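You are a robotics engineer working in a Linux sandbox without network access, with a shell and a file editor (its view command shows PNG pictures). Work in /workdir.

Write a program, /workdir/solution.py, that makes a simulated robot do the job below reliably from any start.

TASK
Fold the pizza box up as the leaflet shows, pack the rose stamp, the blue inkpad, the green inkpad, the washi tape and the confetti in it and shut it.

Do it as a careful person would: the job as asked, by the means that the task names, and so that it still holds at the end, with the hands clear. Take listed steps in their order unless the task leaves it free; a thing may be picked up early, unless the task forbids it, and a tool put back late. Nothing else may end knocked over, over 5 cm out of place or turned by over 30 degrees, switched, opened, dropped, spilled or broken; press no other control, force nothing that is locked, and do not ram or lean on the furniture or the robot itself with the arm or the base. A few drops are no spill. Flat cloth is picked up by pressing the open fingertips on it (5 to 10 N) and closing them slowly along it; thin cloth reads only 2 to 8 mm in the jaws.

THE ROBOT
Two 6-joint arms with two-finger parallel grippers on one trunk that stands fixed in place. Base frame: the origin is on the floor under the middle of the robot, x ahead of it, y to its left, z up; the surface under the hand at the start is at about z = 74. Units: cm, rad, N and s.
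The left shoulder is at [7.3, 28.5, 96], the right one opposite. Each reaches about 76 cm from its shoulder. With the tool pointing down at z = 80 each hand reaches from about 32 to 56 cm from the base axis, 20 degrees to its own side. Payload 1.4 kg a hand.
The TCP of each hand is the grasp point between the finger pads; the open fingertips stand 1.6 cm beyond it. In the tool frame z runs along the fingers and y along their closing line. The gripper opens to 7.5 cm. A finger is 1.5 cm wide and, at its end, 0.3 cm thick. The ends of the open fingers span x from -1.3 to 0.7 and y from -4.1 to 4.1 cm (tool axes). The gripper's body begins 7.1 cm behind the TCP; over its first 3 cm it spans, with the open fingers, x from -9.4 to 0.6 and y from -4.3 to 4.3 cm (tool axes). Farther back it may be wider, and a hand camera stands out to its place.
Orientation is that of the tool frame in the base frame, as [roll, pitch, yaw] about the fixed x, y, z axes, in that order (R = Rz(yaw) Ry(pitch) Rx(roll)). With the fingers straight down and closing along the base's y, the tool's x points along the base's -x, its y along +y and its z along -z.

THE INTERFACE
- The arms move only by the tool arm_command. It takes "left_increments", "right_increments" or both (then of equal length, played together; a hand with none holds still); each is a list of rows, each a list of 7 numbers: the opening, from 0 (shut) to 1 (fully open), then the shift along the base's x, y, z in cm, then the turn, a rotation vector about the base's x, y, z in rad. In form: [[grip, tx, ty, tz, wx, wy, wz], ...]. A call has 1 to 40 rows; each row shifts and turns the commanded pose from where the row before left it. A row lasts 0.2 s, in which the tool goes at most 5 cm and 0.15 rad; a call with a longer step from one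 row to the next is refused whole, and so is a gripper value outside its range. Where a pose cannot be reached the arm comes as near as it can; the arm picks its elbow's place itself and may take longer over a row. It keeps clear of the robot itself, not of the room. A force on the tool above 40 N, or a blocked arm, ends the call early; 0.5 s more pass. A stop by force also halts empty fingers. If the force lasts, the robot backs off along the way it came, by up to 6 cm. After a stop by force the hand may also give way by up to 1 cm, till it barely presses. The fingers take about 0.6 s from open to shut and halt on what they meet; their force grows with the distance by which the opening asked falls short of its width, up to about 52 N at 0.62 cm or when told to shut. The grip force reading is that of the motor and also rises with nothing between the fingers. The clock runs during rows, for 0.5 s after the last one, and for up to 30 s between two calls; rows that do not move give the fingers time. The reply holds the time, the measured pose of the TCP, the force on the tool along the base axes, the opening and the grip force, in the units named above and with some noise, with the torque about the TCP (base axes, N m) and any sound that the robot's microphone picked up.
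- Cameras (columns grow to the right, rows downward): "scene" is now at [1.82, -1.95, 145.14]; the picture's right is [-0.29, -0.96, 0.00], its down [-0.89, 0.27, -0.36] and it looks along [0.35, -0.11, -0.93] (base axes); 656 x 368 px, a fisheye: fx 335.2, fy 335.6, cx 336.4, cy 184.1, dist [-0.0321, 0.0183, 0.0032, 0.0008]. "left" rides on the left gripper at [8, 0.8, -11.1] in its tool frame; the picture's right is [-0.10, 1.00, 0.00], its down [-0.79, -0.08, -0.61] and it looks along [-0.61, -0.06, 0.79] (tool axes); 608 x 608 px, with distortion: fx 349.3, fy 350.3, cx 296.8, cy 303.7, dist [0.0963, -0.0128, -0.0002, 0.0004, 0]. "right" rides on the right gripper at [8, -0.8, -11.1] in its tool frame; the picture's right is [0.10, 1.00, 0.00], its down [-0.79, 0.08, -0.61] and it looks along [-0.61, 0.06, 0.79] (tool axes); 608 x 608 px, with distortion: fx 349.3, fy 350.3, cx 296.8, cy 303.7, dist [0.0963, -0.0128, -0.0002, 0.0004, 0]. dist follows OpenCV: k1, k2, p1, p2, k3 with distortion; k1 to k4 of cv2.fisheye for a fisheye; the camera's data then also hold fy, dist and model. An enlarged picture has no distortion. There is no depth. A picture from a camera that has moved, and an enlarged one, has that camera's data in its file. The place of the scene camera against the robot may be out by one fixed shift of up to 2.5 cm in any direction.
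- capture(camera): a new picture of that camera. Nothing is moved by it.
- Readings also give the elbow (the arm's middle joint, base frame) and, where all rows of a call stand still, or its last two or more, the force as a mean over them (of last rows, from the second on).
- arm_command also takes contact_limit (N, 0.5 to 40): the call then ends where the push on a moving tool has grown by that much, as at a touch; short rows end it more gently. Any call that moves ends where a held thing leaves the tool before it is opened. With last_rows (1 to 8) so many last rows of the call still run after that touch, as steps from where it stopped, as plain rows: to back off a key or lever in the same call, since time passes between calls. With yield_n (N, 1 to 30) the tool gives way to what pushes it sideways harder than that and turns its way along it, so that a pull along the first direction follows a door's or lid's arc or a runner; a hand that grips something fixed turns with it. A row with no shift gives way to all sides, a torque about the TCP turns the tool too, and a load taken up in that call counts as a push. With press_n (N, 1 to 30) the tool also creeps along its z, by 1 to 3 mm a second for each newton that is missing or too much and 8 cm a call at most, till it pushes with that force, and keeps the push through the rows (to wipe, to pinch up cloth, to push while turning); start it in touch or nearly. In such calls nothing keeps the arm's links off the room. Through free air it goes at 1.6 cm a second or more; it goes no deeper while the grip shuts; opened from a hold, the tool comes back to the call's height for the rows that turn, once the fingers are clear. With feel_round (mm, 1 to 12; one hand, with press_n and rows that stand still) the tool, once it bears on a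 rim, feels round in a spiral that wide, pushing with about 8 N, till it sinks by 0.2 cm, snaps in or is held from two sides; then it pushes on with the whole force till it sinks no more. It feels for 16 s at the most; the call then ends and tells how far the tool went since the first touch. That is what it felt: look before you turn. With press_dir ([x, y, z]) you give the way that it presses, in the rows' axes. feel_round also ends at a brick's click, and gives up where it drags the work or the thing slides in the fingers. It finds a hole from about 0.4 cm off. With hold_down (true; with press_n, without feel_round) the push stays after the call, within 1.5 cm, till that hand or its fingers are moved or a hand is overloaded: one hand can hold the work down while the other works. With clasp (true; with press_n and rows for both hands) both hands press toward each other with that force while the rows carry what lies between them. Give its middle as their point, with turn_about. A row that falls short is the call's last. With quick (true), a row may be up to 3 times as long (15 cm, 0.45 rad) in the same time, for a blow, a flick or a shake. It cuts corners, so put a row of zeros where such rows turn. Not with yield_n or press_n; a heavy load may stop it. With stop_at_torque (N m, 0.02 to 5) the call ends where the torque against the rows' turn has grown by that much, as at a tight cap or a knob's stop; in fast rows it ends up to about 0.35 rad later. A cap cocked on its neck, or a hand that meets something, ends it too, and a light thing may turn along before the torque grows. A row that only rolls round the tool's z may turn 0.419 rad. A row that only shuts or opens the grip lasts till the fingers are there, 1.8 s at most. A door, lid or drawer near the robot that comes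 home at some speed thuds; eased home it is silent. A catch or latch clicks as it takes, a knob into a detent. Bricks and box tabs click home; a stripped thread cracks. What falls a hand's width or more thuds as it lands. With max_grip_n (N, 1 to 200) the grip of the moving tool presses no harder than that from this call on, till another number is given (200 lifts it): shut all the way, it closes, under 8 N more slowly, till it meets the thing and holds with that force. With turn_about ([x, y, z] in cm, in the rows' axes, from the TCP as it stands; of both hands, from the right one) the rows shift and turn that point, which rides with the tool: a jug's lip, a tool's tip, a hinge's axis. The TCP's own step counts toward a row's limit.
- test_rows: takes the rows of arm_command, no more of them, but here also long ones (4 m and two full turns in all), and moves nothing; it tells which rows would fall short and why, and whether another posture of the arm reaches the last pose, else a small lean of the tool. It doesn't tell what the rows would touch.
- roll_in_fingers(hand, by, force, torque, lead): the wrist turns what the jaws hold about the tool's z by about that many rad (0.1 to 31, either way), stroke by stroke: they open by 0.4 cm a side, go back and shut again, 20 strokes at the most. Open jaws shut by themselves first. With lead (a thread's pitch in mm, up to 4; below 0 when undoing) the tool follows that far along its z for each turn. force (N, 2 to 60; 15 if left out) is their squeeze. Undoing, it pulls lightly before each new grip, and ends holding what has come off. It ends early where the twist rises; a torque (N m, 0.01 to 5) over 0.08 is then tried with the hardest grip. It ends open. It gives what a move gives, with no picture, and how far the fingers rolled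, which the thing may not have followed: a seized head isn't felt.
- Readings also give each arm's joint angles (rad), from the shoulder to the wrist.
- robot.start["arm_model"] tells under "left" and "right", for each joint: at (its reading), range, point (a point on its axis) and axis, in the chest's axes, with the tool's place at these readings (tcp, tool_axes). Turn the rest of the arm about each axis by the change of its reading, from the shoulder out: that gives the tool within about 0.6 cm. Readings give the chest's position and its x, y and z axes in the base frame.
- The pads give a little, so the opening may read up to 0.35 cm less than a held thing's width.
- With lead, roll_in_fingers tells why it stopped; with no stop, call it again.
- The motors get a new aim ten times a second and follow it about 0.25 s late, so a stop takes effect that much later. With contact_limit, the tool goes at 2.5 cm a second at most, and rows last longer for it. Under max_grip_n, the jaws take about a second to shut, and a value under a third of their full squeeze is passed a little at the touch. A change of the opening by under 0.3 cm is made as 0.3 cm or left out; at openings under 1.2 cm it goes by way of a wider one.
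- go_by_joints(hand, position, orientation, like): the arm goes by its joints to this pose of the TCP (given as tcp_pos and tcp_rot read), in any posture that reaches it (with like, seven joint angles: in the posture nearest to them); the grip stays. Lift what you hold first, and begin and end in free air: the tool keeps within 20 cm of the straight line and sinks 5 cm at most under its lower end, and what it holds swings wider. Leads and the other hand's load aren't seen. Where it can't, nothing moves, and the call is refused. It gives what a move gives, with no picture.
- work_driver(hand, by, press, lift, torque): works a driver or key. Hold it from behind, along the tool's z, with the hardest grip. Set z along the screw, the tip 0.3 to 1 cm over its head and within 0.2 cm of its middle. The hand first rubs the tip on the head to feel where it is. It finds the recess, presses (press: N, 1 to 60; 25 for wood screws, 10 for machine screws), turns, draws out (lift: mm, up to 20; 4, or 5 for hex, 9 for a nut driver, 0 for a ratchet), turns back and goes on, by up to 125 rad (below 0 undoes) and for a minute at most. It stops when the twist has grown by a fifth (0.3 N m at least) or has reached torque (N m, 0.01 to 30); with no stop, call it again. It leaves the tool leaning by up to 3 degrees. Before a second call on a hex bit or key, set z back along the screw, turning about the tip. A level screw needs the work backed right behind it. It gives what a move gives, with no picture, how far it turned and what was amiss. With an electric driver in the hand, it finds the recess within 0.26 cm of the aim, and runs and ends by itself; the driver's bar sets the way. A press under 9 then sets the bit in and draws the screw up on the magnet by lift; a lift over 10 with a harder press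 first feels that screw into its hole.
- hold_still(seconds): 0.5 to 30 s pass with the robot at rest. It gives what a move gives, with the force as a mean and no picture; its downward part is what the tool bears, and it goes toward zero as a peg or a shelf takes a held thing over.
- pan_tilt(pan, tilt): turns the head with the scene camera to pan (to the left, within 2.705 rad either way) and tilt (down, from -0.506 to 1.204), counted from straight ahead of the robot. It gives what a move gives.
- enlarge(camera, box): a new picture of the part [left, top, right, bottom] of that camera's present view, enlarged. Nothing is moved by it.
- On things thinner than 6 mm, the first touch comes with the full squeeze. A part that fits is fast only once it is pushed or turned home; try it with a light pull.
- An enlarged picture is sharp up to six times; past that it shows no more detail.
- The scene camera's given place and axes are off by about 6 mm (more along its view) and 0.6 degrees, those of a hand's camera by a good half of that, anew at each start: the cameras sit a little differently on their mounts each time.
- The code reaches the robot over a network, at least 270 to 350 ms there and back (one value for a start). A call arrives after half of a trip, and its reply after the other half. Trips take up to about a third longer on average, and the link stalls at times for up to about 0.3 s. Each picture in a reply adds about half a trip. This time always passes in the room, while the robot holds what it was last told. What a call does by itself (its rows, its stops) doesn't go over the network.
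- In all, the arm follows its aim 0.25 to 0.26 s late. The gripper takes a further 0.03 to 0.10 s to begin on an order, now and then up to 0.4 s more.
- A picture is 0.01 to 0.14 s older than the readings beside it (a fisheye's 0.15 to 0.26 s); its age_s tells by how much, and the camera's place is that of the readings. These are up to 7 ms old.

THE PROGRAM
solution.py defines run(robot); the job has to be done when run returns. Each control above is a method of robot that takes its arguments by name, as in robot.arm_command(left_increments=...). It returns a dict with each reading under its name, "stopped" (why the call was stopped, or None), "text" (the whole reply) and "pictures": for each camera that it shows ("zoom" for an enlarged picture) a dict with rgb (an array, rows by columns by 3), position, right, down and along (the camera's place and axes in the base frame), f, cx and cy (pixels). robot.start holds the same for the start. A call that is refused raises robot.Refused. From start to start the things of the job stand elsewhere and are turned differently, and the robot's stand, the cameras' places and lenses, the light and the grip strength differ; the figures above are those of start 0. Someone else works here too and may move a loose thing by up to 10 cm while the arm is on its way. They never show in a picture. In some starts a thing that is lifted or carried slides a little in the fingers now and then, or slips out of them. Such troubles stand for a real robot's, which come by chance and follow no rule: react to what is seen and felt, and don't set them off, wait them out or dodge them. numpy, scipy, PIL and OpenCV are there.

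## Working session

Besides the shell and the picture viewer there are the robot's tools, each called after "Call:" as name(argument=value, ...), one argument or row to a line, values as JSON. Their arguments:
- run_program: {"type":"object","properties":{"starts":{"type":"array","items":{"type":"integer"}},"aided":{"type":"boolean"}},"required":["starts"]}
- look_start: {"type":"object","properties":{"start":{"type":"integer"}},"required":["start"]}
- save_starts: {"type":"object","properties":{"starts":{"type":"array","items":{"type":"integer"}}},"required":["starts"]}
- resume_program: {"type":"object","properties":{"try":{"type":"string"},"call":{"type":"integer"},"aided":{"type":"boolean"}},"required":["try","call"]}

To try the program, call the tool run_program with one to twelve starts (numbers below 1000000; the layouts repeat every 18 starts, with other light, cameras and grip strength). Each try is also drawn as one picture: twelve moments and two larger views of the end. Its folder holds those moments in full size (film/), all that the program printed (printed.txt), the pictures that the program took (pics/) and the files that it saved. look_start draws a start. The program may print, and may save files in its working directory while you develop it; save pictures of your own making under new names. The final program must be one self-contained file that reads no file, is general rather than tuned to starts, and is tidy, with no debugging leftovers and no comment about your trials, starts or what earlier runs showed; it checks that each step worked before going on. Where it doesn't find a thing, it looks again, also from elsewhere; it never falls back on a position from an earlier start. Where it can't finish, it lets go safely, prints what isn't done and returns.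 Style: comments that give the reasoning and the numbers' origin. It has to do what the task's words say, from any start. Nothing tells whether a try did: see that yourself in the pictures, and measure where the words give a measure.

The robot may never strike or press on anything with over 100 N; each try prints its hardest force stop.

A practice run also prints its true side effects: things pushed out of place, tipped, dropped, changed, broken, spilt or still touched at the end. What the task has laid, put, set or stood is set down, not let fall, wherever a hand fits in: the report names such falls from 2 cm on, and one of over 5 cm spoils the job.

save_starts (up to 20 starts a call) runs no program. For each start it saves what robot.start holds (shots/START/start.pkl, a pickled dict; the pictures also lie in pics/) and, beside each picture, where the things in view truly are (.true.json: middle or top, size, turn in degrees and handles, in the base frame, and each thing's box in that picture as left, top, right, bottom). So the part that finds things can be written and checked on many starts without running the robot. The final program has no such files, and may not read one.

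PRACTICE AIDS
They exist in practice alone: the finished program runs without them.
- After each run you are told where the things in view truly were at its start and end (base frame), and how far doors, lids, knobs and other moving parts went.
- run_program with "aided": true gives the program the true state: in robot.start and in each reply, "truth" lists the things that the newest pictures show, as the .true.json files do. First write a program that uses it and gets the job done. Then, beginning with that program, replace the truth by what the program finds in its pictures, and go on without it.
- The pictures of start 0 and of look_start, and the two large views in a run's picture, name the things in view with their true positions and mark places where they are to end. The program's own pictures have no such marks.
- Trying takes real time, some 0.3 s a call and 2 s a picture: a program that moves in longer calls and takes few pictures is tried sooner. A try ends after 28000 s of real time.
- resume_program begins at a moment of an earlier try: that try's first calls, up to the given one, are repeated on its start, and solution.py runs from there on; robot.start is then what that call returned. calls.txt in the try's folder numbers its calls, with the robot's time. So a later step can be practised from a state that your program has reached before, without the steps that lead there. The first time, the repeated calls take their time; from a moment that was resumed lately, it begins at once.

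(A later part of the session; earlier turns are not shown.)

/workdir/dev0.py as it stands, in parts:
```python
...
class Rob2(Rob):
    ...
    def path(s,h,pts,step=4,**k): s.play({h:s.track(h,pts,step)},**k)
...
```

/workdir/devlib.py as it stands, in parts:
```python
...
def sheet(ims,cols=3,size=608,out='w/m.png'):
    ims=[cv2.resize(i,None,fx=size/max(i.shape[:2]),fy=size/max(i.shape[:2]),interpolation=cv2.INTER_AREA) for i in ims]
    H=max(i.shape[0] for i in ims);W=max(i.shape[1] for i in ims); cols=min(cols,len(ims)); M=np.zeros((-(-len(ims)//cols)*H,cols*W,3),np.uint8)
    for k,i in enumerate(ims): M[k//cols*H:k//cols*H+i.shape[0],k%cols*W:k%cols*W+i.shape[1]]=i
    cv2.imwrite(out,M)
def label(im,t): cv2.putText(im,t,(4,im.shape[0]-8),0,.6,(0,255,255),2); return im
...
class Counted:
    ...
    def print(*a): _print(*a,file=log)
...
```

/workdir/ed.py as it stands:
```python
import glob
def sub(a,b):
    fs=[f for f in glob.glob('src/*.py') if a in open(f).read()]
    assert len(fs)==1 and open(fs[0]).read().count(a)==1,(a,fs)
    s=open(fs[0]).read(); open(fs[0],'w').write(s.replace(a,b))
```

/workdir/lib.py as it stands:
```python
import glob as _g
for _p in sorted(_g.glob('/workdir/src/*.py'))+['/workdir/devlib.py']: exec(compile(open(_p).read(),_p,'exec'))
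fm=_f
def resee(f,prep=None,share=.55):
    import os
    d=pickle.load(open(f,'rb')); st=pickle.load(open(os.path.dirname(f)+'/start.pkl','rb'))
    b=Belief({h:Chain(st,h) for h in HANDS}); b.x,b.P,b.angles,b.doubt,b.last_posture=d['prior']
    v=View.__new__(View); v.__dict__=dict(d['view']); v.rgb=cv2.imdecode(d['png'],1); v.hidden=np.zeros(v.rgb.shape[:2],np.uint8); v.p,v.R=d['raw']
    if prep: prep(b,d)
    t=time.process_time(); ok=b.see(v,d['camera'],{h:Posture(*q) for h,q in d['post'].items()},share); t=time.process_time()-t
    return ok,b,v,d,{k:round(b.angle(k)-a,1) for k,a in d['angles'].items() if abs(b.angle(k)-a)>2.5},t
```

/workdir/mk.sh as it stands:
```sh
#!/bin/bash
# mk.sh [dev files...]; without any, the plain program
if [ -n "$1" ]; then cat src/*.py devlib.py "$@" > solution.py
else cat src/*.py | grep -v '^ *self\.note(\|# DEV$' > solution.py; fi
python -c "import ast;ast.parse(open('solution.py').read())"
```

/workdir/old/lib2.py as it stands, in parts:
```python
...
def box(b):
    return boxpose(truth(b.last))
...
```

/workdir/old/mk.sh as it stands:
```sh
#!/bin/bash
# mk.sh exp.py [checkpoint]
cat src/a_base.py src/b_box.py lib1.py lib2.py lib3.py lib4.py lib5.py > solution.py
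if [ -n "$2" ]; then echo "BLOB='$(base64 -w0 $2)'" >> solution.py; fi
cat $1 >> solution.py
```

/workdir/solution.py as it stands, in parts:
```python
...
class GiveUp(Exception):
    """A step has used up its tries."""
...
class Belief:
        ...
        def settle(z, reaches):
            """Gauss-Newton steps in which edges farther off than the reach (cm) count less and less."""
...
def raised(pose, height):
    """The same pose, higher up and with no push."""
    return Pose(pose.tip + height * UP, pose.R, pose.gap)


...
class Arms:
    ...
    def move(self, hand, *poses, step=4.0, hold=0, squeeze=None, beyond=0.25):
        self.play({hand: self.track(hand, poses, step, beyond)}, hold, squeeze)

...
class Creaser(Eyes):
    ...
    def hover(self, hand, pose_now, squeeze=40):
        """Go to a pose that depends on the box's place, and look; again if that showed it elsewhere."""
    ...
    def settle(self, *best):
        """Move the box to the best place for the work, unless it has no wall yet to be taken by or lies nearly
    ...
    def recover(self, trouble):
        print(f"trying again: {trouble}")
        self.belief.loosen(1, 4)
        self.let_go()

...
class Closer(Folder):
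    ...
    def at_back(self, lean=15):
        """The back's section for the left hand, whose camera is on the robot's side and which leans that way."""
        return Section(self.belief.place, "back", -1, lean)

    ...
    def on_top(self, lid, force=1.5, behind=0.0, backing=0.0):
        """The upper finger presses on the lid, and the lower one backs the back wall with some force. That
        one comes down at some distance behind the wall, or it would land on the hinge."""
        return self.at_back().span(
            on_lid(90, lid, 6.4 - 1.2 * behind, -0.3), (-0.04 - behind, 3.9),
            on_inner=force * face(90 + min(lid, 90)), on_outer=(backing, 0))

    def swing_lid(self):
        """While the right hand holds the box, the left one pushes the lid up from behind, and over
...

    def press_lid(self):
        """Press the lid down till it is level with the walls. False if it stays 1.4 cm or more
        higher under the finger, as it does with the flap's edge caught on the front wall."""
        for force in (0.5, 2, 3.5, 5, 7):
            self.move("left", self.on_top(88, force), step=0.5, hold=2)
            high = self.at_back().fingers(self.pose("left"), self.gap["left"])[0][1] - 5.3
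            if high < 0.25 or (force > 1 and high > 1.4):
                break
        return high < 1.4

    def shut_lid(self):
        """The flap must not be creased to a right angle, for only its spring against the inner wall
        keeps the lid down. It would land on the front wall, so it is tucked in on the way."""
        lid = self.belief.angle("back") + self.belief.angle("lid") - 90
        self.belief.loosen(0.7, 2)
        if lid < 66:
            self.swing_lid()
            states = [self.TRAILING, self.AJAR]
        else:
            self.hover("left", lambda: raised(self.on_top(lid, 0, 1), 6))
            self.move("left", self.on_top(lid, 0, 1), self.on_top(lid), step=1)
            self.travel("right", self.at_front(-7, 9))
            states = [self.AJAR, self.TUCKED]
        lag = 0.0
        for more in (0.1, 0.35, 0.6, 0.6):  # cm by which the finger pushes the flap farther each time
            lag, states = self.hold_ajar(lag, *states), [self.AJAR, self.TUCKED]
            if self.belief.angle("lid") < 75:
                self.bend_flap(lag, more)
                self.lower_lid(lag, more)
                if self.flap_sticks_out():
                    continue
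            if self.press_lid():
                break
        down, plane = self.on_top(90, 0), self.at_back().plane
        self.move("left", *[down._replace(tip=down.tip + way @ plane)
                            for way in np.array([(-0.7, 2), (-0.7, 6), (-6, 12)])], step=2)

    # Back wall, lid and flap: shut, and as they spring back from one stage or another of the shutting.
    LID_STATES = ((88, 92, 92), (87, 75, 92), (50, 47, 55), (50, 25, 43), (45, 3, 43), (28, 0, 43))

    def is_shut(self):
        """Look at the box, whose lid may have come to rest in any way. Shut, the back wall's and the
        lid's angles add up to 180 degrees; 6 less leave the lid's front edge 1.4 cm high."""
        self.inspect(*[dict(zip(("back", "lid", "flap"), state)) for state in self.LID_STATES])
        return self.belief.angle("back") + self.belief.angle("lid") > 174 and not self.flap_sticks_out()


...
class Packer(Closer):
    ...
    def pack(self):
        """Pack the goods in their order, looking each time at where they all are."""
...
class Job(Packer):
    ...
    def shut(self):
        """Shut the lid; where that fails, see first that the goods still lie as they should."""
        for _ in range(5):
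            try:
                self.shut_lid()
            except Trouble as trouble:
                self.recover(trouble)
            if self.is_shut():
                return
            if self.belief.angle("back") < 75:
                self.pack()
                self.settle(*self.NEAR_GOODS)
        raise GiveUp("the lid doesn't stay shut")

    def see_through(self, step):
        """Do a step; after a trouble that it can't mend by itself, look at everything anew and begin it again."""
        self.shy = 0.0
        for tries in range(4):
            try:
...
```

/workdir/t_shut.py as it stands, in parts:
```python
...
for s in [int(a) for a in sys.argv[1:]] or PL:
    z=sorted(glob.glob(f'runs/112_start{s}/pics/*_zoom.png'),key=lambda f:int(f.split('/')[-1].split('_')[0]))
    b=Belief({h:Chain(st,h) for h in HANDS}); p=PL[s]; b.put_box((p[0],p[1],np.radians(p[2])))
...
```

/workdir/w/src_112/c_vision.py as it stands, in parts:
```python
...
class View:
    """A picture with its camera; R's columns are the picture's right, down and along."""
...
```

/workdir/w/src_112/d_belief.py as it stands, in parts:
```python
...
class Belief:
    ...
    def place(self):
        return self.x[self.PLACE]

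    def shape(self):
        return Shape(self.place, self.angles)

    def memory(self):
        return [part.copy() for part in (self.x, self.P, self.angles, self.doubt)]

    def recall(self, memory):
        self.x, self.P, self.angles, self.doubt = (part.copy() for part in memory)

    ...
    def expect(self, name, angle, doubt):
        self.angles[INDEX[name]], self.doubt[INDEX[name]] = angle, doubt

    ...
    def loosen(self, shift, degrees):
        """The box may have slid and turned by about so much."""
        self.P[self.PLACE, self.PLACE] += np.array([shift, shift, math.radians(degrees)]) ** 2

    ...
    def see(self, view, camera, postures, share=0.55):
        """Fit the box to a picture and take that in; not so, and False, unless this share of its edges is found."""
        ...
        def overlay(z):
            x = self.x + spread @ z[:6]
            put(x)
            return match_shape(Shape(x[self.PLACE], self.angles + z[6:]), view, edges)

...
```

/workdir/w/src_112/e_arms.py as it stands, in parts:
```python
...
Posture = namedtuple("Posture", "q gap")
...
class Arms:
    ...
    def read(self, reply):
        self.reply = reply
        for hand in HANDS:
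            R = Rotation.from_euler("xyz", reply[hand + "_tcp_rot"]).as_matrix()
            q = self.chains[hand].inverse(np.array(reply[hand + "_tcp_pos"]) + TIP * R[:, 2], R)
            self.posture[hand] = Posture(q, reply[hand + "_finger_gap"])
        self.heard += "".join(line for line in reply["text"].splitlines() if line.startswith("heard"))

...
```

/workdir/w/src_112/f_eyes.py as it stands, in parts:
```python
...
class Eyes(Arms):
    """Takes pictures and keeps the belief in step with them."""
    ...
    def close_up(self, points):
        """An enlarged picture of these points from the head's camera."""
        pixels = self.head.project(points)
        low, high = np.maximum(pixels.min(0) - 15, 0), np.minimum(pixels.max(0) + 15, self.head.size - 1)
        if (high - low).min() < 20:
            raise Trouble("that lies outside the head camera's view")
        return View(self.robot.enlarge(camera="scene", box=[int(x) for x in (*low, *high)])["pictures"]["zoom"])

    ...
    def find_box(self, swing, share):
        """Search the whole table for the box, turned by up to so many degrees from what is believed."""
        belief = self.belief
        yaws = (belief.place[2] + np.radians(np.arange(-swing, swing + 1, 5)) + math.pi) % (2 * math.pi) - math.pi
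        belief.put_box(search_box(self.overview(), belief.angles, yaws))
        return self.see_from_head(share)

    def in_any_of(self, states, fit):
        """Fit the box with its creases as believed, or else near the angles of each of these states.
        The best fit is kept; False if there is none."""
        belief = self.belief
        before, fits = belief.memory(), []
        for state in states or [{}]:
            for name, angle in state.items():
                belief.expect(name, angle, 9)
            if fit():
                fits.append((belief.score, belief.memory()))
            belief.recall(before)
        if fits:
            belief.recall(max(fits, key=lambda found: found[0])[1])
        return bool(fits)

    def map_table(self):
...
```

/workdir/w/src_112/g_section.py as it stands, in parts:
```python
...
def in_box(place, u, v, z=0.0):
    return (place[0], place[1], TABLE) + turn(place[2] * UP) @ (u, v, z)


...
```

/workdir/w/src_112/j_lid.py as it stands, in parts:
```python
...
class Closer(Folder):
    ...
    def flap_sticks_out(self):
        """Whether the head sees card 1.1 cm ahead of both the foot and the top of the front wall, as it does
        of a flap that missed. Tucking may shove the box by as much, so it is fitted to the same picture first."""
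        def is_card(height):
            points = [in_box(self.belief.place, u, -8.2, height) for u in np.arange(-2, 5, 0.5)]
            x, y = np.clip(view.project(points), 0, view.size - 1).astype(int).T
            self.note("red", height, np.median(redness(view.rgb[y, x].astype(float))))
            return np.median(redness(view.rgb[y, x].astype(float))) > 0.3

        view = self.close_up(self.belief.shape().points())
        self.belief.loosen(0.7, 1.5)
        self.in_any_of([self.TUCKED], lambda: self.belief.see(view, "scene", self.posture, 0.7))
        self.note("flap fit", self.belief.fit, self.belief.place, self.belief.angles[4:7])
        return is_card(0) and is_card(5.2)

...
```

```bash
cd /workdir; python - <<'EOF'
from ed import sub
sub('''    def in_any_of(self, states, fit):
        """Fit the box with its creases as believed, or else near the angles of each of these states.
        The best fit is kept; False if there is none."""
        belief = self.belief
        before, fits = belief.memory(), []
        for state in states or [{}]:
            for name, angle in state.items():
                belief.expect(name, angle, 9)
            if fit():
                fits.append((belief.score, belief.memory()))
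            belief.recall(before)
        if fits:
            belief.recall(max(fits, key=lambda found: found[0])[1])
        return bool(fits)
''','''    def keep_best(self, options, fit):
        """Fit the box once for each of these options. The best fit is kept; False if there is none."""
        belief = self.belief
        before, fits = belief.memory(), []
        for option in options:
            if fit(option):
                fits.append((belief.score, belief.memory()))
            belief.recall(before)
        if fits:
            belief.recall(max(fits, key=lambda found: found[0])[1])
        return bool(fits)

    def in_any_of(self, states, fit):
        """Fit the box with its creases as believed, or else near the angles of each of these states."""
        def fit_near(state):
            for name, angle in state.items():
                self.belief.expect(name, angle, 9)
            return fit()

        return self.keep_best(states or [{}], fit_near)
''')
sub('''        """Whether the head sees card 1.1 cm ahead of both the foot and the top of the front wall, as it does
        of a flap that missed. Tucking may shove the box by as much, so it is fitted to the same picture first."""
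        def is_card(height):
            points = [in_box(self.belief.place, u, -8.2, height) for u in np.arange(-2, 5, 0.5)]
''','''        """Whether the head sees card 1.1 cm ahead of both the foot and the top of the front wall, as it does
        of a flap that missed. Tucking may shove the box by as much, so it is fitted to the same picture first.

        The lid ends 1 cm short of that wall's face and can be taken for it, so the fit starts from three places."""
        def fit(shift):
            view.p, view.R = camera
            belief.place[:2] = in_box(belief.place, 0, shift)[:2]
            return self.in_any_of([self.TUCKED], lambda: belief.see(view, "scene", self.posture, 0.7))

        def is_card(height):
            points = [in_box(belief.place, u, -8.2, height) for u in np.arange(-2, 5, 0.5)]
''')
sub('''        view = self.close_up(self.belief.shape().points())
        self.belief.loosen(0.7, 1.5)
        self.in_any_of([self.TUCKED], lambda: self.belief.see(view, "scene", self.posture, 0.7))
''','''        belief = self.belief
        view = self.close_up(belief.shape().points())
        camera = view.p, view.R
        belief.loosen(0.7, 1.5)
        self.keep_best((0, -1, 1), fit)
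        view.p, view.R = camera
        belief.camera(view, "scene", self.posture)
''')
sub("belief.place[:2] = in_box(belief.place, 0, shift)[:2]","belief.x[belief.PLACE[:2]] = in_box(belief.place, 0, shift)[:2]")
EOF
grep -n "def in_box" -A5 src/*.py
cat > t_flap.py <<'EOF'
from lib import *
import re,os,json
from multiprocessing import Pool
cv2.setNumThreads(1)
num=lambda f:int(f.split('/')[-1].split('_')[0])
def load(f):
    d=json.load(open(f.replace('.png','.json'))); d['rgb']=cv2.imread(f)[:,:,::-1]; return View(d)
cases=[]
for log in sorted(glob.glob('runs/*/log.txt')):
    L=open(log).read().splitlines(); last=None; D=os.path.dirname(log)
    if int(D[5:8])<84: continue
    for k,l in enumerate(L):
        m=re.search(r'see#(\d+) (\w+) True',l)
        if m: last=int(m[1])
        if re.search(r'^\d+/\d+ red ',l) and not re.search(r'^\d+/\d+ red ',L[k-1]):
            t=float(l.split('/')[0]); en=[float(c.split()[1]) for c in open(D+'/calls.txt') if 'enlarge' in c]
            z=sorted(glob.glob(D+'/pics/*_zoom.png'),key=num); en=en[-len(z):]
            i=int(np.argmin(np.abs(np.array(en)-t-0.3)))
            cases.append((D,last,z[i],l))
class J(Closer):
    def __init__(s): pass
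    def note(s,*a): s.notes.append(a)
def one(c):
    D,n,z,l=c
    try: ok,b,v,d,_,_=resee(f'{D}/see{n:03d}.pkl')
    except Exception as e: return None
    out=[]; m=b.memory(); im=None
    for sh in (0,1,-1):
      for multi in (0,1):
        j=J(); j.notes=[]; j.belief=b; b.recall(m); j.posture={h:Posture(*q) for h,q in d['post'].items()}
        b.x[:2]=in_box(b.place,0,sh)[:2]; b.expect('back',89,3)
        vv=load(z); j.close_up=lambda p:vv
        if not multi: j.keep_best=lambda o,f,j=j:Eyes.keep_best(j,o[:1],f)
        out.append(int(j.flap_sticks_out()))
        if sh==0 and multi: im=label(overlay(vv,b.shape(),False),D[5:]+' '+str(num(z)))
    return D,num(z),l[:70],out,im
with Pool(os.cpu_count()) as p: R=[r for r in p.map(one,cases) if r]
ims=[]
for r in R:
    if any(r[3]): print(*r[:4]); ims.append(label(r[4],' '*18+''.join(map(str,r[3]))))
print(len(R),os.cpu_count()); sheet(ims[:30],6,260)
EOF
time OMP_NUM_THREADS=1 OPENBLAS_NUM_THREADS=1 timeout 400 python t_flap.py
```

```text
src/g_section.py:32:def in_box(place, u, v, z=0.0):
src/g_section.py-33-    return (place[0], place[1], TABLE) + turn(place[2] * UP) @ (u, v, z)
src/g_section.py-34-
src/g_section.py-35-
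src/g_section.py-36-class Section:
src/g_section.py-37-    """The upright plane across a crease, in which a fold is planned: x runs inward from the crease, z up.
runs/084_start10 690 1455/638 red -0.03 | back=88 flap=92 lid=92 [38.6 14.8 -2] z74.1 [0, 0, 1, 0, 0, 0]
runs/088_start11 772 1626/713 red -0.02 | flap=92 lid=86 back=87 [37.4 5.5 0] z74.1 [0, 0, 1, 0, 0, 0]
runs/088_start5 736 1500/677 red 0.43 | back=87 flap=90 lid=89 [39.3 2.9 -4] z74.1 [1, 1, 1, 1, 1, 0]
runs/088_start5 752 1524/693 red 0.45 | back=87 flap=90 lid=90 [39.6 2 0] z74.1 [1, 0, 0, 0, 0, 0]
runs/088_start5 774 1561/721 red 0.03 | back=88 flap=94 lid=95 [40.2 2.5 4] z74.1 [0, 0, 1, 0, 0, 0]
runs/088_start7 837 1750/775 red 0 | back=88 flap=88 lid=91 [38.2 3.9 0] z74.1 [0, 0, 1, 0, 0, 0]
runs/088_start7 843 1761/787 red -0.01 | back=88 flap=88 lid=92 [38.2 3.9 0] z74.1 [0, 0, 1, 0, 0, 0]
runs/089_start2 687 1455/637 red -0.01 | back=88 flap=94 lid=94 [38.7 5.3 0] z74.1 [0, 0, 1, 0, 0, 0]
runs/096_start26 606 1286/550 red -0.02 | back=87 lid=88 flap=91 [40 10.9 1] z74.1 [1, 1, 0, 0, 1, 1]
runs/096_start26 613 1299/562 red -0.02 | back=88 lid=92 flap=91 [40 10.9 1] z74.1 [1, 1, 0, 0, 1, 1]
runs/096_start43 739 1602/687 red -0.05 | back=90 lid=92 flap=94 [38 3.3 -4] z74.1 [0, 0, 1, 0, 0, 0]
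runs/096_start47 613 1241/566 red -0.02 | back=88 lid=93 flap=94 [37.9 4.8 -1] z74.1 [0, 0, 1, 0, 0, 0]
runs/105_start119 723 1302/60 red 0 -0.02 | flap=89 lid=90 back=88 [38.2 5.6 2] z74.1 [0, 0, 1, 0, 0, 0]
runs/107_start119 789 1436/124 red 0 0.47 | lid=70 top=82 inner=98 [39.4 3.8 1] z74.1 [1, 1, 1, 1, 1, 1]
runs/107_start119 803 1457/138 red 0 -0.02 | lid=88 top=82 inner=98 [39.5 3.4 2] z74.1 [1, 0, 1, 1, 0, 0]
runs/107_start119 810 1469/150 red 0 -0.02 | lid=92 top=82 inner=98 [39.5 3.4 2] z74.1 [0, 0, 1, 1, 0, 0]
36 2
real	1m21.348s
user	2m19.040s
sys	0m2.247s
```

View /workdir/w/m.png

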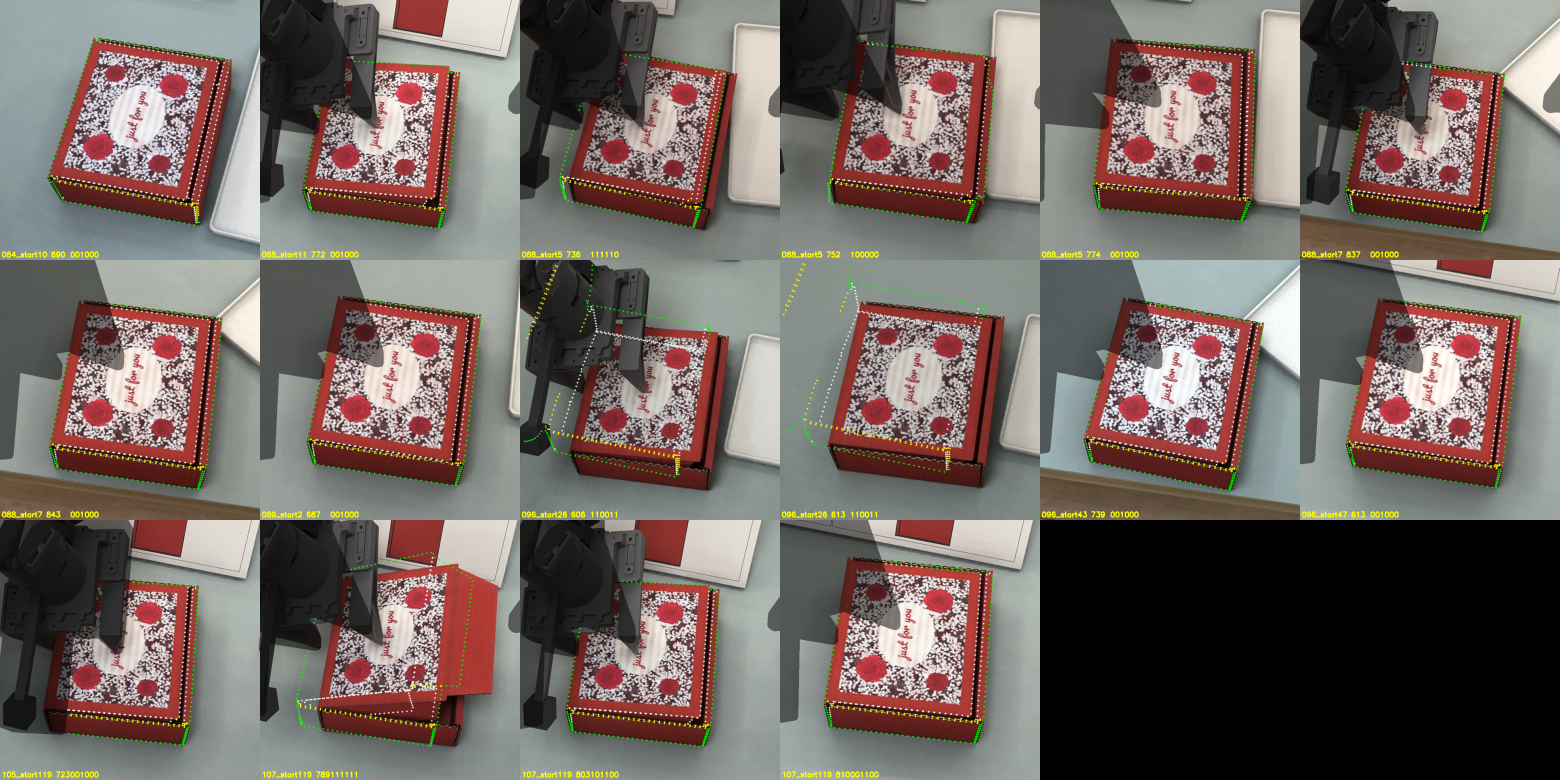

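```bash
cd /workdir; python - <<'EOF'
from ed import sub
sub("so the fit starts from three places.","so the fit starts from several places.")
sub("self.keep_best((0, -1, 1), fit)","self.keep_best((0, -1, -2, 1), fit)")
sub('''    def press_lid(self):
        """Press the lid down till it is level with the walls. False if it stays 1.4 cm or more
        higher under the finger, as it does with the flap's edge caught on the front wall."""
''','''    def press_lid(self, enough=0.25):
        """Press the lid down till it is level with the walls to within so many cm. False if it stays
        1.4 cm or more higher under the finger, as it does with the flap's edge caught on the front wall."""
''')
sub("if high < 0.25 or (force > 1 and high > 1.4):","if high < enough or (force > 1 and high > 1.4):")
sub('''    def shut_lid(self):
        """The flap must not''','''    def lid_slope(self):
        """The lid's angle from upright; 90 degrees is level."""
        return self.belief.angle("back") + self.belief.angle("lid") - 90

    def reach_lid(self):
        """Bring the left hand down on a lid that already lies low over the box."""
        lid = self.lid_slope()
        self.hover("left", lambda: raised(self.on_top(lid, 0, 1), 6))
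        self.move("left", self.on_top(lid, 0, 1), self.on_top(lid), step=1)

    def leave_lid(self):
        down, plane = self.on_top(90, 0), self.at_back().plane
        self.move("left", *[down._replace(tip=down.tip + way @ plane)
                            for way in np.array([(-0.7, 2), (-0.7, 6), (-6, 12)])], step=2)

    def press_home(self):
        """Press a tucked lid a little below level; the flap's edge meets the bottom 0.6 cm down."""
        self.reach_lid()
        self.press_lid(-0.1)
        self.leave_lid()

    def shut_lid(self):
        """The flap must not''')
sub('''        lid = self.belief.angle("back") + self.belief.angle("lid") - 90
        self.belief.loosen(0.7, 2)
        if lid < 66:
            self.swing_lid()
            states = [self.TRAILING, self.AJAR]
        else:
            self.hover("left", lambda: raised(self.on_top(lid, 0, 1), 6))
            self.move("left", self.on_top(lid, 0, 1), self.on_top(lid), step=1)
''','''        self.belief.loosen(0.7, 2)
        if self.lid_slope() < 66:
            self.swing_lid()
            states = [self.TRAILING, self.AJAR]
        else:
            self.reach_lid()
''')
sub('''                break
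        down, plane = self.on_top(90, 0), self.at_back().plane
        self.move("left", *[down._replace(tip=down.tip + way @ plane)
                            for way in np.array([(-0.7, 2), (-0.7, 6), (-6, 12)])], step=2)

    # Back wall''','''                break
        self.leave_lid()

    # Back wall''')
sub('''        """Look at the box, whose lid may have come to rest in any way. Shut, the back wall's and the
        lid's angles add up to 180 degrees; 6 less leave the lid's front edge 1.4 cm high."""''',
'''        """Look at the box, whose lid may have come to rest in any way. Within 6 degrees of level, the
        lid has over two thirds of its flap inside."""''')
sub('''        return self.belief.angle("back") + self.belief.angle("lid") > 174 and not self.flap_sticks_out()''',
'''        return self.lid_slope() > 84 and not self.flap_sticks_out()''')
sub('''        """Shut the lid; where that fails, see first that the goods still lie as they should."""
        for _ in range(5):
            try:
                self.shut_lid()
            except Trouble as trouble:
                self.recover(trouble)
            if self.is_shut():
                return
            if self.belief.angle("back") < 75:
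                self.pack()
                self.settle(*self.NEAR_GOODS)
        raise GiveUp("the lid doesn't stay shut")
''','''        """Shut the lid; where that fails, see first that the goods still lie as they should.
        A lid that is shut, but whose edge stays over 0.5 cm (2 degrees) high, gets one more press."""
        tucked = False
        for _ in range(6):
            try:
                (self.press_home if tucked else self.shut_lid)()
            except Trouble as trouble:
                self.recover(trouble)
            pressed_again, tucked = tucked, self.is_shut()
            if tucked and (pressed_again or self.lid_slope() > 88):
                return
            if self.belief.angle("back") < 75:
                self.pack()
                self.settle(*self.NEAR_GOODS)
        if not tucked:
            raise GiveUp("the lid doesn't stay shut")
''')
EOF
./mk.sh; python unused.py | grep -v spacing; awk 'length>120' solution.py; python -c "import solution"; time OMP_NUM_THREADS=1 OPENBLAS_NUM_THREADS=1 timeout 400 python t_flap.py
```

```text
DEV 0
note( 0
LAST 0
trial 0
earlier 0
truth 0
runs/084_start10 690 1455/638 red -0.03 | back=88 flap=92 lid=92 [38.6 14.8 -2] z74.1 [0, 0, 1, 0, 0, 0]
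runs/088_start11 772 1626/713 red -0.02 | flap=92 lid=86 back=87 [37.4 5.5 0] z74.1 [0, 0, 1, 0, 0, 0]
runs/088_start5 736 1500/677 red 0.43 | back=87 flap=90 lid=89 [39.3 2.9 -4] z74.1 [1, 0, 1, 1, 1, 0]
runs/088_start5 752 1524/693 red 0.45 | back=87 flap=90 lid=90 [39.6 2 0] z74.1 [1, 0, 0, 0, 0, 0]
runs/088_start5 774 1561/721 red 0.03 | back=88 flap=94 lid=95 [40.2 2.5 4] z74.1 [0, 0, 1, 0, 0, 0]
runs/088_start7 837 1750/775 red 0 | back=88 flap=88 lid=91 [38.2 3.9 0] z74.1 [0, 0, 1, 0, 0, 0]
runs/088_start7 843 1761/787 red -0.01 | back=88 flap=88 lid=92 [38.2 3.9 0] z74.1 [0, 0, 1, 0, 0, 0]
runs/089_start2 687 1455/637 red -0.01 | back=88 flap=94 lid=94 [38.7 5.3 0] z74.1 [0, 0, 1, 0, 0, 0]
runs/096_start26 606 1286/550 red -0.02 | back=87 lid=88 flap=91 [40 10.9 1] z74.1 [1, 1, 0, 0, 1, 1]
runs/096_start26 613 1299/562 red -0.02 | back=88 lid=92 flap=91 [40 10.9 1] z74.1 [1, 1, 0, 0, 1, 1]
runs/096_start43 739 1602/687 red -0.05 | back=90 lid=92 flap=94 [38 3.3 -4] z74.1 [0, 0, 1, 0, 0, 0]
runs/096_start47 613 1241/566 red -0.02 | back=88 lid=93 flap=94 [37.9 4.8 -1] z74.1 [0, 0, 1, 0, 0, 0]
runs/105_start119 723 1302/60 red 0 -0.02 | flap=89 lid=90 back=88 [38.2 5.6 2] z74.1 [0, 0, 1, 0, 0, 0]
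runs/107_start119 789 1436/124 red 0 0.47 | lid=70 top=82 inner=98 [39.4 3.8 1] z74.1 [1, 1, 1, 1, 1, 1]
runs/107_start119 803 1457/138 red 0 -0.02 | lid=88 top=82 inner=98 [39.5 3.4 2] z74.1 [1, 0, 1, 0, 0, 0]
runs/107_start119 810 1469/150 red 0 -0.02 | lid=92 top=82 inner=98 [39.5 3.4 2] z74.1 [0, 0, 1, 0, 0, 0]
36 2
real	1m40.439s
user	2m50.885s
sys	0m2.964s
```

```bash
cd /workdir; grep -H " pressed " runs/0[89]*/log.txt runs/1*/log.txt | cut -c6-130 | awk '$4>=3.5' | head -50; grep -H "lid is" runs/0[89]*/log.txt runs/1*/log.txt | cut -c6-120 | tail -32
```

```text
080_start13/log.txt:1341/624 pressed [[6.23 5.47] [-0.13 5.3]] [-2.3 -0.6 13.2] | flap=93 wingL=88 lid=91 wingR=92 back=88 [3
083_start13/log.txt:1402/663 pressed [[6.1 5.65] [-0.35 4.03]] [-1.3 1.2 7.1] | flap=32 wingL=89 lid=87 wingR=91 back=90 [38.
083_start13/log.txt:1466/701 pressed [[6.1 5.67] [-0.36 4.09]] [-1.3 1.4 6.5] | flap=34 wingL=89 lid=86 wingR=91 back=90 [39 
083_start13/log.txt:1531/739 pressed [[5.79 5.04] [-0.69 3.57]] [0.5 1.2 4.2] | flap=93 wingL=88 lid=95 wingR=90 back=88 [38.
084_start0/log.txt:1423/624 pressed 0.5 [[7.04 7.44] [0.7 5.35]] | back=90 flap=96 lid=71 [39.1 5.8 -3] z74.1
084_start0/log.txt:1425/625 pressed 2 [[7.02 7.41] [0.67 5.33]] | back=90 flap=96 lid=71 [39.1 5.8 -3] z74.1
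084_start0/log.txt:1426/626 pressed 3.5 [[7.01 7.39] [0.65 5.31]] | back=90 flap=96 lid=71 [39.1 5.8 -3] z74.1
084_start0/log.txt:1428/627 pressed 5 [[6.97 7.36] [0.62 5.27]] | back=90 flap=96 lid=71 [39.1 5.8 -3] z74.1
084_start0/log.txt:1430/628 pressed 7 [[6.95 7.33] [0.59 5.25]] | back=90 flap=96 lid=71 [39.1 5.8 -3] z74.1
084_start0/log.txt:1454/639 pressed 0.5 [[6.73 7.11] [0.37 5.05]] | back=86 flap=92 lid=75 [39.6 4.2 -3] z74.1
084_start0/log.txt:1456/640 pressed 2 [[6.72 7.05] [0.35 5.01]] | back=86 flap=92 lid=75 [39.6 4.2 -3] z74.1
084_start0/log.txt:1457/641 pressed 3.5 [[6.72 7.06] [0.35 5.02]] | back=86 flap=92 lid=75 [39.6 4.2 -3] z74.1
084_start0/log.txt:1459/642 pressed 5 [[6.71 7.03] [0.34 5]] | back=86 flap=92 lid=75 [39.6 4.2 -3] z74.1
084_start0/log.txt:1461/643 pressed 7 [[6.68 7.01] [0.31 4.98]] | back=86 flap=92 lid=75 [39.6 4.2 -3] z74.1
084_start0/log.txt:1523/678 pressed 0.5 [[6.14 5.92] [-0.29 4.08]] | back=88 flap=93 lid=91 [39.6 5 -3] z74.1
084_start0/log.txt:1524/679 pressed 2 [[6.1 5.69] [-0.35 3.94]] | back=88 flap=93 lid=93 [39.6 5 -3] z74.1
084_start0/log.txt:1526/680 pressed 3.5 [[6.03 5.44] [-0.42 3.71]] | back=88 flap=93 lid=94 [39.6 5 -3] z74.1
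084_start10/log.txt:1443/627 pressed 0.5 [[6.63 6.44] [0.21 4.58]] | back=87 flap=92 lid=85 [38.6 14.7 -2] z74.1
084_start10/log.txt:1445/628 pressed 2 [[6.63 6.22] [0.19 4.42]] | back=87 flap=92 lid=86 [38.6 14.7 -2] z74.1
084_start10/log.txt:1447/629 pressed 3.5 [[6.48 5.74] [0.02 3.99]] | back=88 flap=92 lid=90 [38.6 14.8 -2] z74.1
084_start10/log.txt:1448/630 pressed 5 [[6.43 5.44] [-0.04 3.75]] | back=88 flap=92 lid=92 [38.6 14.8 -2] z74.1
084_start14/log.txt:1722/790 pressed 0.5 [[6.38 6.08] [-0.04 4.23]] | back=88 flap=93 lid=87 [39.3 7.3 -5] z74.1
084_start14/log.txt:1723/791 pressed 2 [[6.25 5.67] [-0.2 3.9]] | back=88 flap=93 lid=92 [39.3 7.3 -5] z74.1
084_start14/log.txt:1725/792 pressed 3.5 [[6.11 5.22] [-0.36 3.52]] | back=88 flap=93 lid=95 [39.2 7.3 -5] z74.1
084_start8/log.txt:1472/655 pressed 0.5 [[6.19 6.09] [-0.24 4.26]] | back=87 lid=88 flap=91 [40 12.3 -1] z74.1
084_start8/log.txt:1473/656 pressed 2 [[6.17 5.92] [-0.27 4.13]] | back=87 lid=89 flap=91 [40 12.3 -1] z74.1
084_start8/log.txt:1475/657 pressed 3.5 [[6.05 5.35] [-0.41 3.6]] | back=88 lid=93 flap=91 [40 12.3 -1] z74.1
088_start3/log.txt:1873/919 lid is [44.84 20.06 41.79] | back=91 flap=42 lid=19 [37.6 -2.1 2] z74.1
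088_start3/log.txt:1974/981 lid is [44.34 20.08 41.94] | back=91 flap=42 lid=19 [37.4 1.7 0] z74.1
088_start4/log.txt:1664/737 lid is [86.48 93.99 92] | back=88 flap=94 lid=94 [38 6.3 0] z74.1
088_start5/log.txt:1561/720 lid is [86.58 95.05 92] | back=88 flap=94 lid=95 [40.2 2.5 4] z74.1
088_start6/log.txt:1494/676 lid is [86.68 93.4 92] | back=88 flap=92 lid=93 [37.5 5.3 -1] z74.1
088_start7/log.txt:1761/786 lid is [86.98 92.45 92] | back=88 flap=88 lid=92 [38.2 3.9 0] z74.1
089_start1/log.txt:1492/662 lid is [94.17 85.86 71.36] | back=88 flap=92 lid=93 [38.2 4.5 -4] z74.1
089_start12/log.txt:1748/786 lid is [93.73 86.21 71.87] | back=88 flap=91 lid=93 [38.1 4.9 -2] z74.1
089_start16/log.txt:1310/582 lid is [87.7 91.14 92] | back=89 flap=91 lid=90 [37.7 4.7 -1] z74.1
089_start17/log.txt:1460/657 lid is [86.77 92.32 92] | flap=91 lid=92 back=88 [39.1 5.8 -7] z74.1
089_start18/log.txt:1626/731 lid is [94.01 85.49 72.47] | back=88 flap=93 lid=92 [38 4.6 -4] z74.1
089_start2/log.txt:1455/636 lid is [86.56 94.94 92] | back=88 flap=94 lid=94 [38.7 5.3 0] z74.1
089_start23/log.txt:1342/603 lid is [86.53 95.52 92] | flap=92 lid=95 back=88 [38.5 4.4 -3] z74.1
089_start28/log.txt:1621/724 lid is [94.21 85.35 73.8] | back=88 flap=92 lid=92 [38.5 14.8 1] z74.1
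089_start32/log.txt:1550/695 lid is [85.35 93.94 92] | back=88 flap=90 lid=92 [38 5.8 -8] z74.1
096_start26/log.txt:1299/561 lid is [86.89 92.25 92] | back=88 lid=92 flap=91 [40 10.9 1] z74.1
096_start3/log.txt:1256/580 lid is [86.3 93.21 92] | back=88 lid=92 flap=89 [37.4 5.3 -2] z74.1
096_start36/log.txt:1264/570 lid is [86.59 94.52 92] | back=88 lid=94 flap=91 [37.8 4.9 -1] z74.1
096_start40/log.txt:1375/617 lid is [94.16 86.88 72.44] | back=88 lid=94 flap=92 [37.7 6.5 -3] z74.1
096_start41/log.txt:1372/606 lid is [86.57 95.72 92] | back=88 lid=95 flap=89 [38.9 4.3 -4] z74.1
096_start42/log.txt:1303/583 lid is [86.65 92.93 92] | back=88 lid=92 flap=89 [37.5 5.2 -2] z74.1
096_start43/log.txt:1602/686 lid is [86.66 91.52 92] | back=90 lid=92 flap=94 [38 3.3 -4] z74.1
096_start46/log.txt:1213/561 lid is [94.14 85.33 73.96] | back=88 lid=92 flap=92 [37.9 14.7 0] z74.1
096_start47/log.txt:1241/565 lid is [87.33 93.77 92] | back=88 lid=93 flap=94 [37.9 4.8 -1] z74.1
096_start49/log.txt:1423/614 lid is [86.91 92.56 92] | back=88 lid=92 flap=89 [38.2 5.1 5] z74.1
096_start51/log.txt:1248/563 lid is [86.68 92.52 92] | back=88 lid=92 flap=92 [37.5 7.9 0] z74.1
096_start9/log.txt:1700/748 lid is [94.36 85.17 73.95] | back=88 lid=92 flap=92 [38.8 8.5 -3] z74.1
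105_start119/log.txt:1318/73 lid is [86.62 91.12 92] | flap=89 lid=91 back=88 [38.3 4.9 3] z74.1
106_start119/log.txt:1338/84 lid is [47.16 38.6 61.44] | flap=62 lid=37 back=89 [37.8 4.1 3] z74.1
106_start119/log.txt:1477/151 lid is [88.41 91.89 92] | flap=93 lid=90 back=90 [39.4 4 -1] z74.1
107_start119/log.txt:1303/71 lid is [46.45 31.88 42.01] | lid=31 top=84 inner=95 [38.8 1.1 4] z74.1
107_start119/log.txt:1469/149 lid is [86.4 92.84 92] | lid=92 top=82 inner=98 [39.5 3.4 2] z74.1
```

```bash
cd /workdir; sed -e 's/if int(D\[5:8\])<84: continue/if not (int(D[5:8]) in (81,82,83) or D[5:] in ("084_start14","084_start8")): continue/' -e 's/if any(r\[3\]): print/if True: print/' t_flap.py > t_flap2.py; OMP_NUM_THREADS=1 OPENBLAS_NUM_THREADS=1 timeout 300 python t_flap2.py
```

```text
runs/081_start13 696 1343/629 red -0.02 | flap=42 wingL=89 lid=43 wingR=92 back=49 [38.7 6. [0, 0, 0, 0, 0, 0]
runs/083_start13 730 1399/662 red 0.23 | flap=54 wingL=89 lid=73 wingR=91 back=90 [38.9 6.9 [1, 1, 1, 1, 0, 0]
runs/083_start13 768 1463/700 red 0.21 | flap=55 wingL=89 lid=75 wingR=91 back=89 [39.1 6.9 [1, 1, 1, 1, 0, 0]
runs/083_start13 806 1528/738 red -0.04 | flap=93 wingL=88 lid=84 wingR=90 back=87 [39 7 1] [0, 0, 0, 0, 0, 0]
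runs/083_start13 810 1537/747 red -0.03 | flap=93 wingL=88 lid=95 wingR=90 back=88 [39 6.8  [0, 0, 0, 0, 0, 0]
5 2
```

View /workdir/w/m.png

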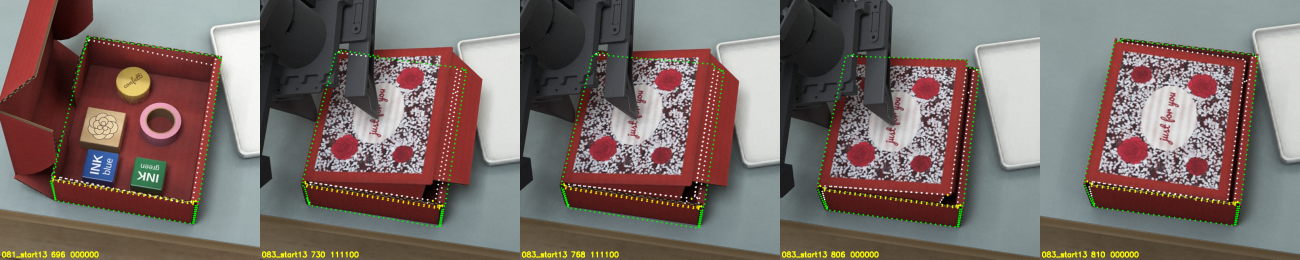

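```bash
cd /workdir; ./mk.sh; python unused.py | grep -v spacing; awk 'length>120' solution.py; cp solution.py w/final_113.py; rm -rf w/src_113; cp -r src w/src_113; diff w/final_112a.py solution.py | grep -c '^[<>]'
```

```text
DEV 0
note( 0
LAST 0
trial 0
earlier 0
truth 0
100
```

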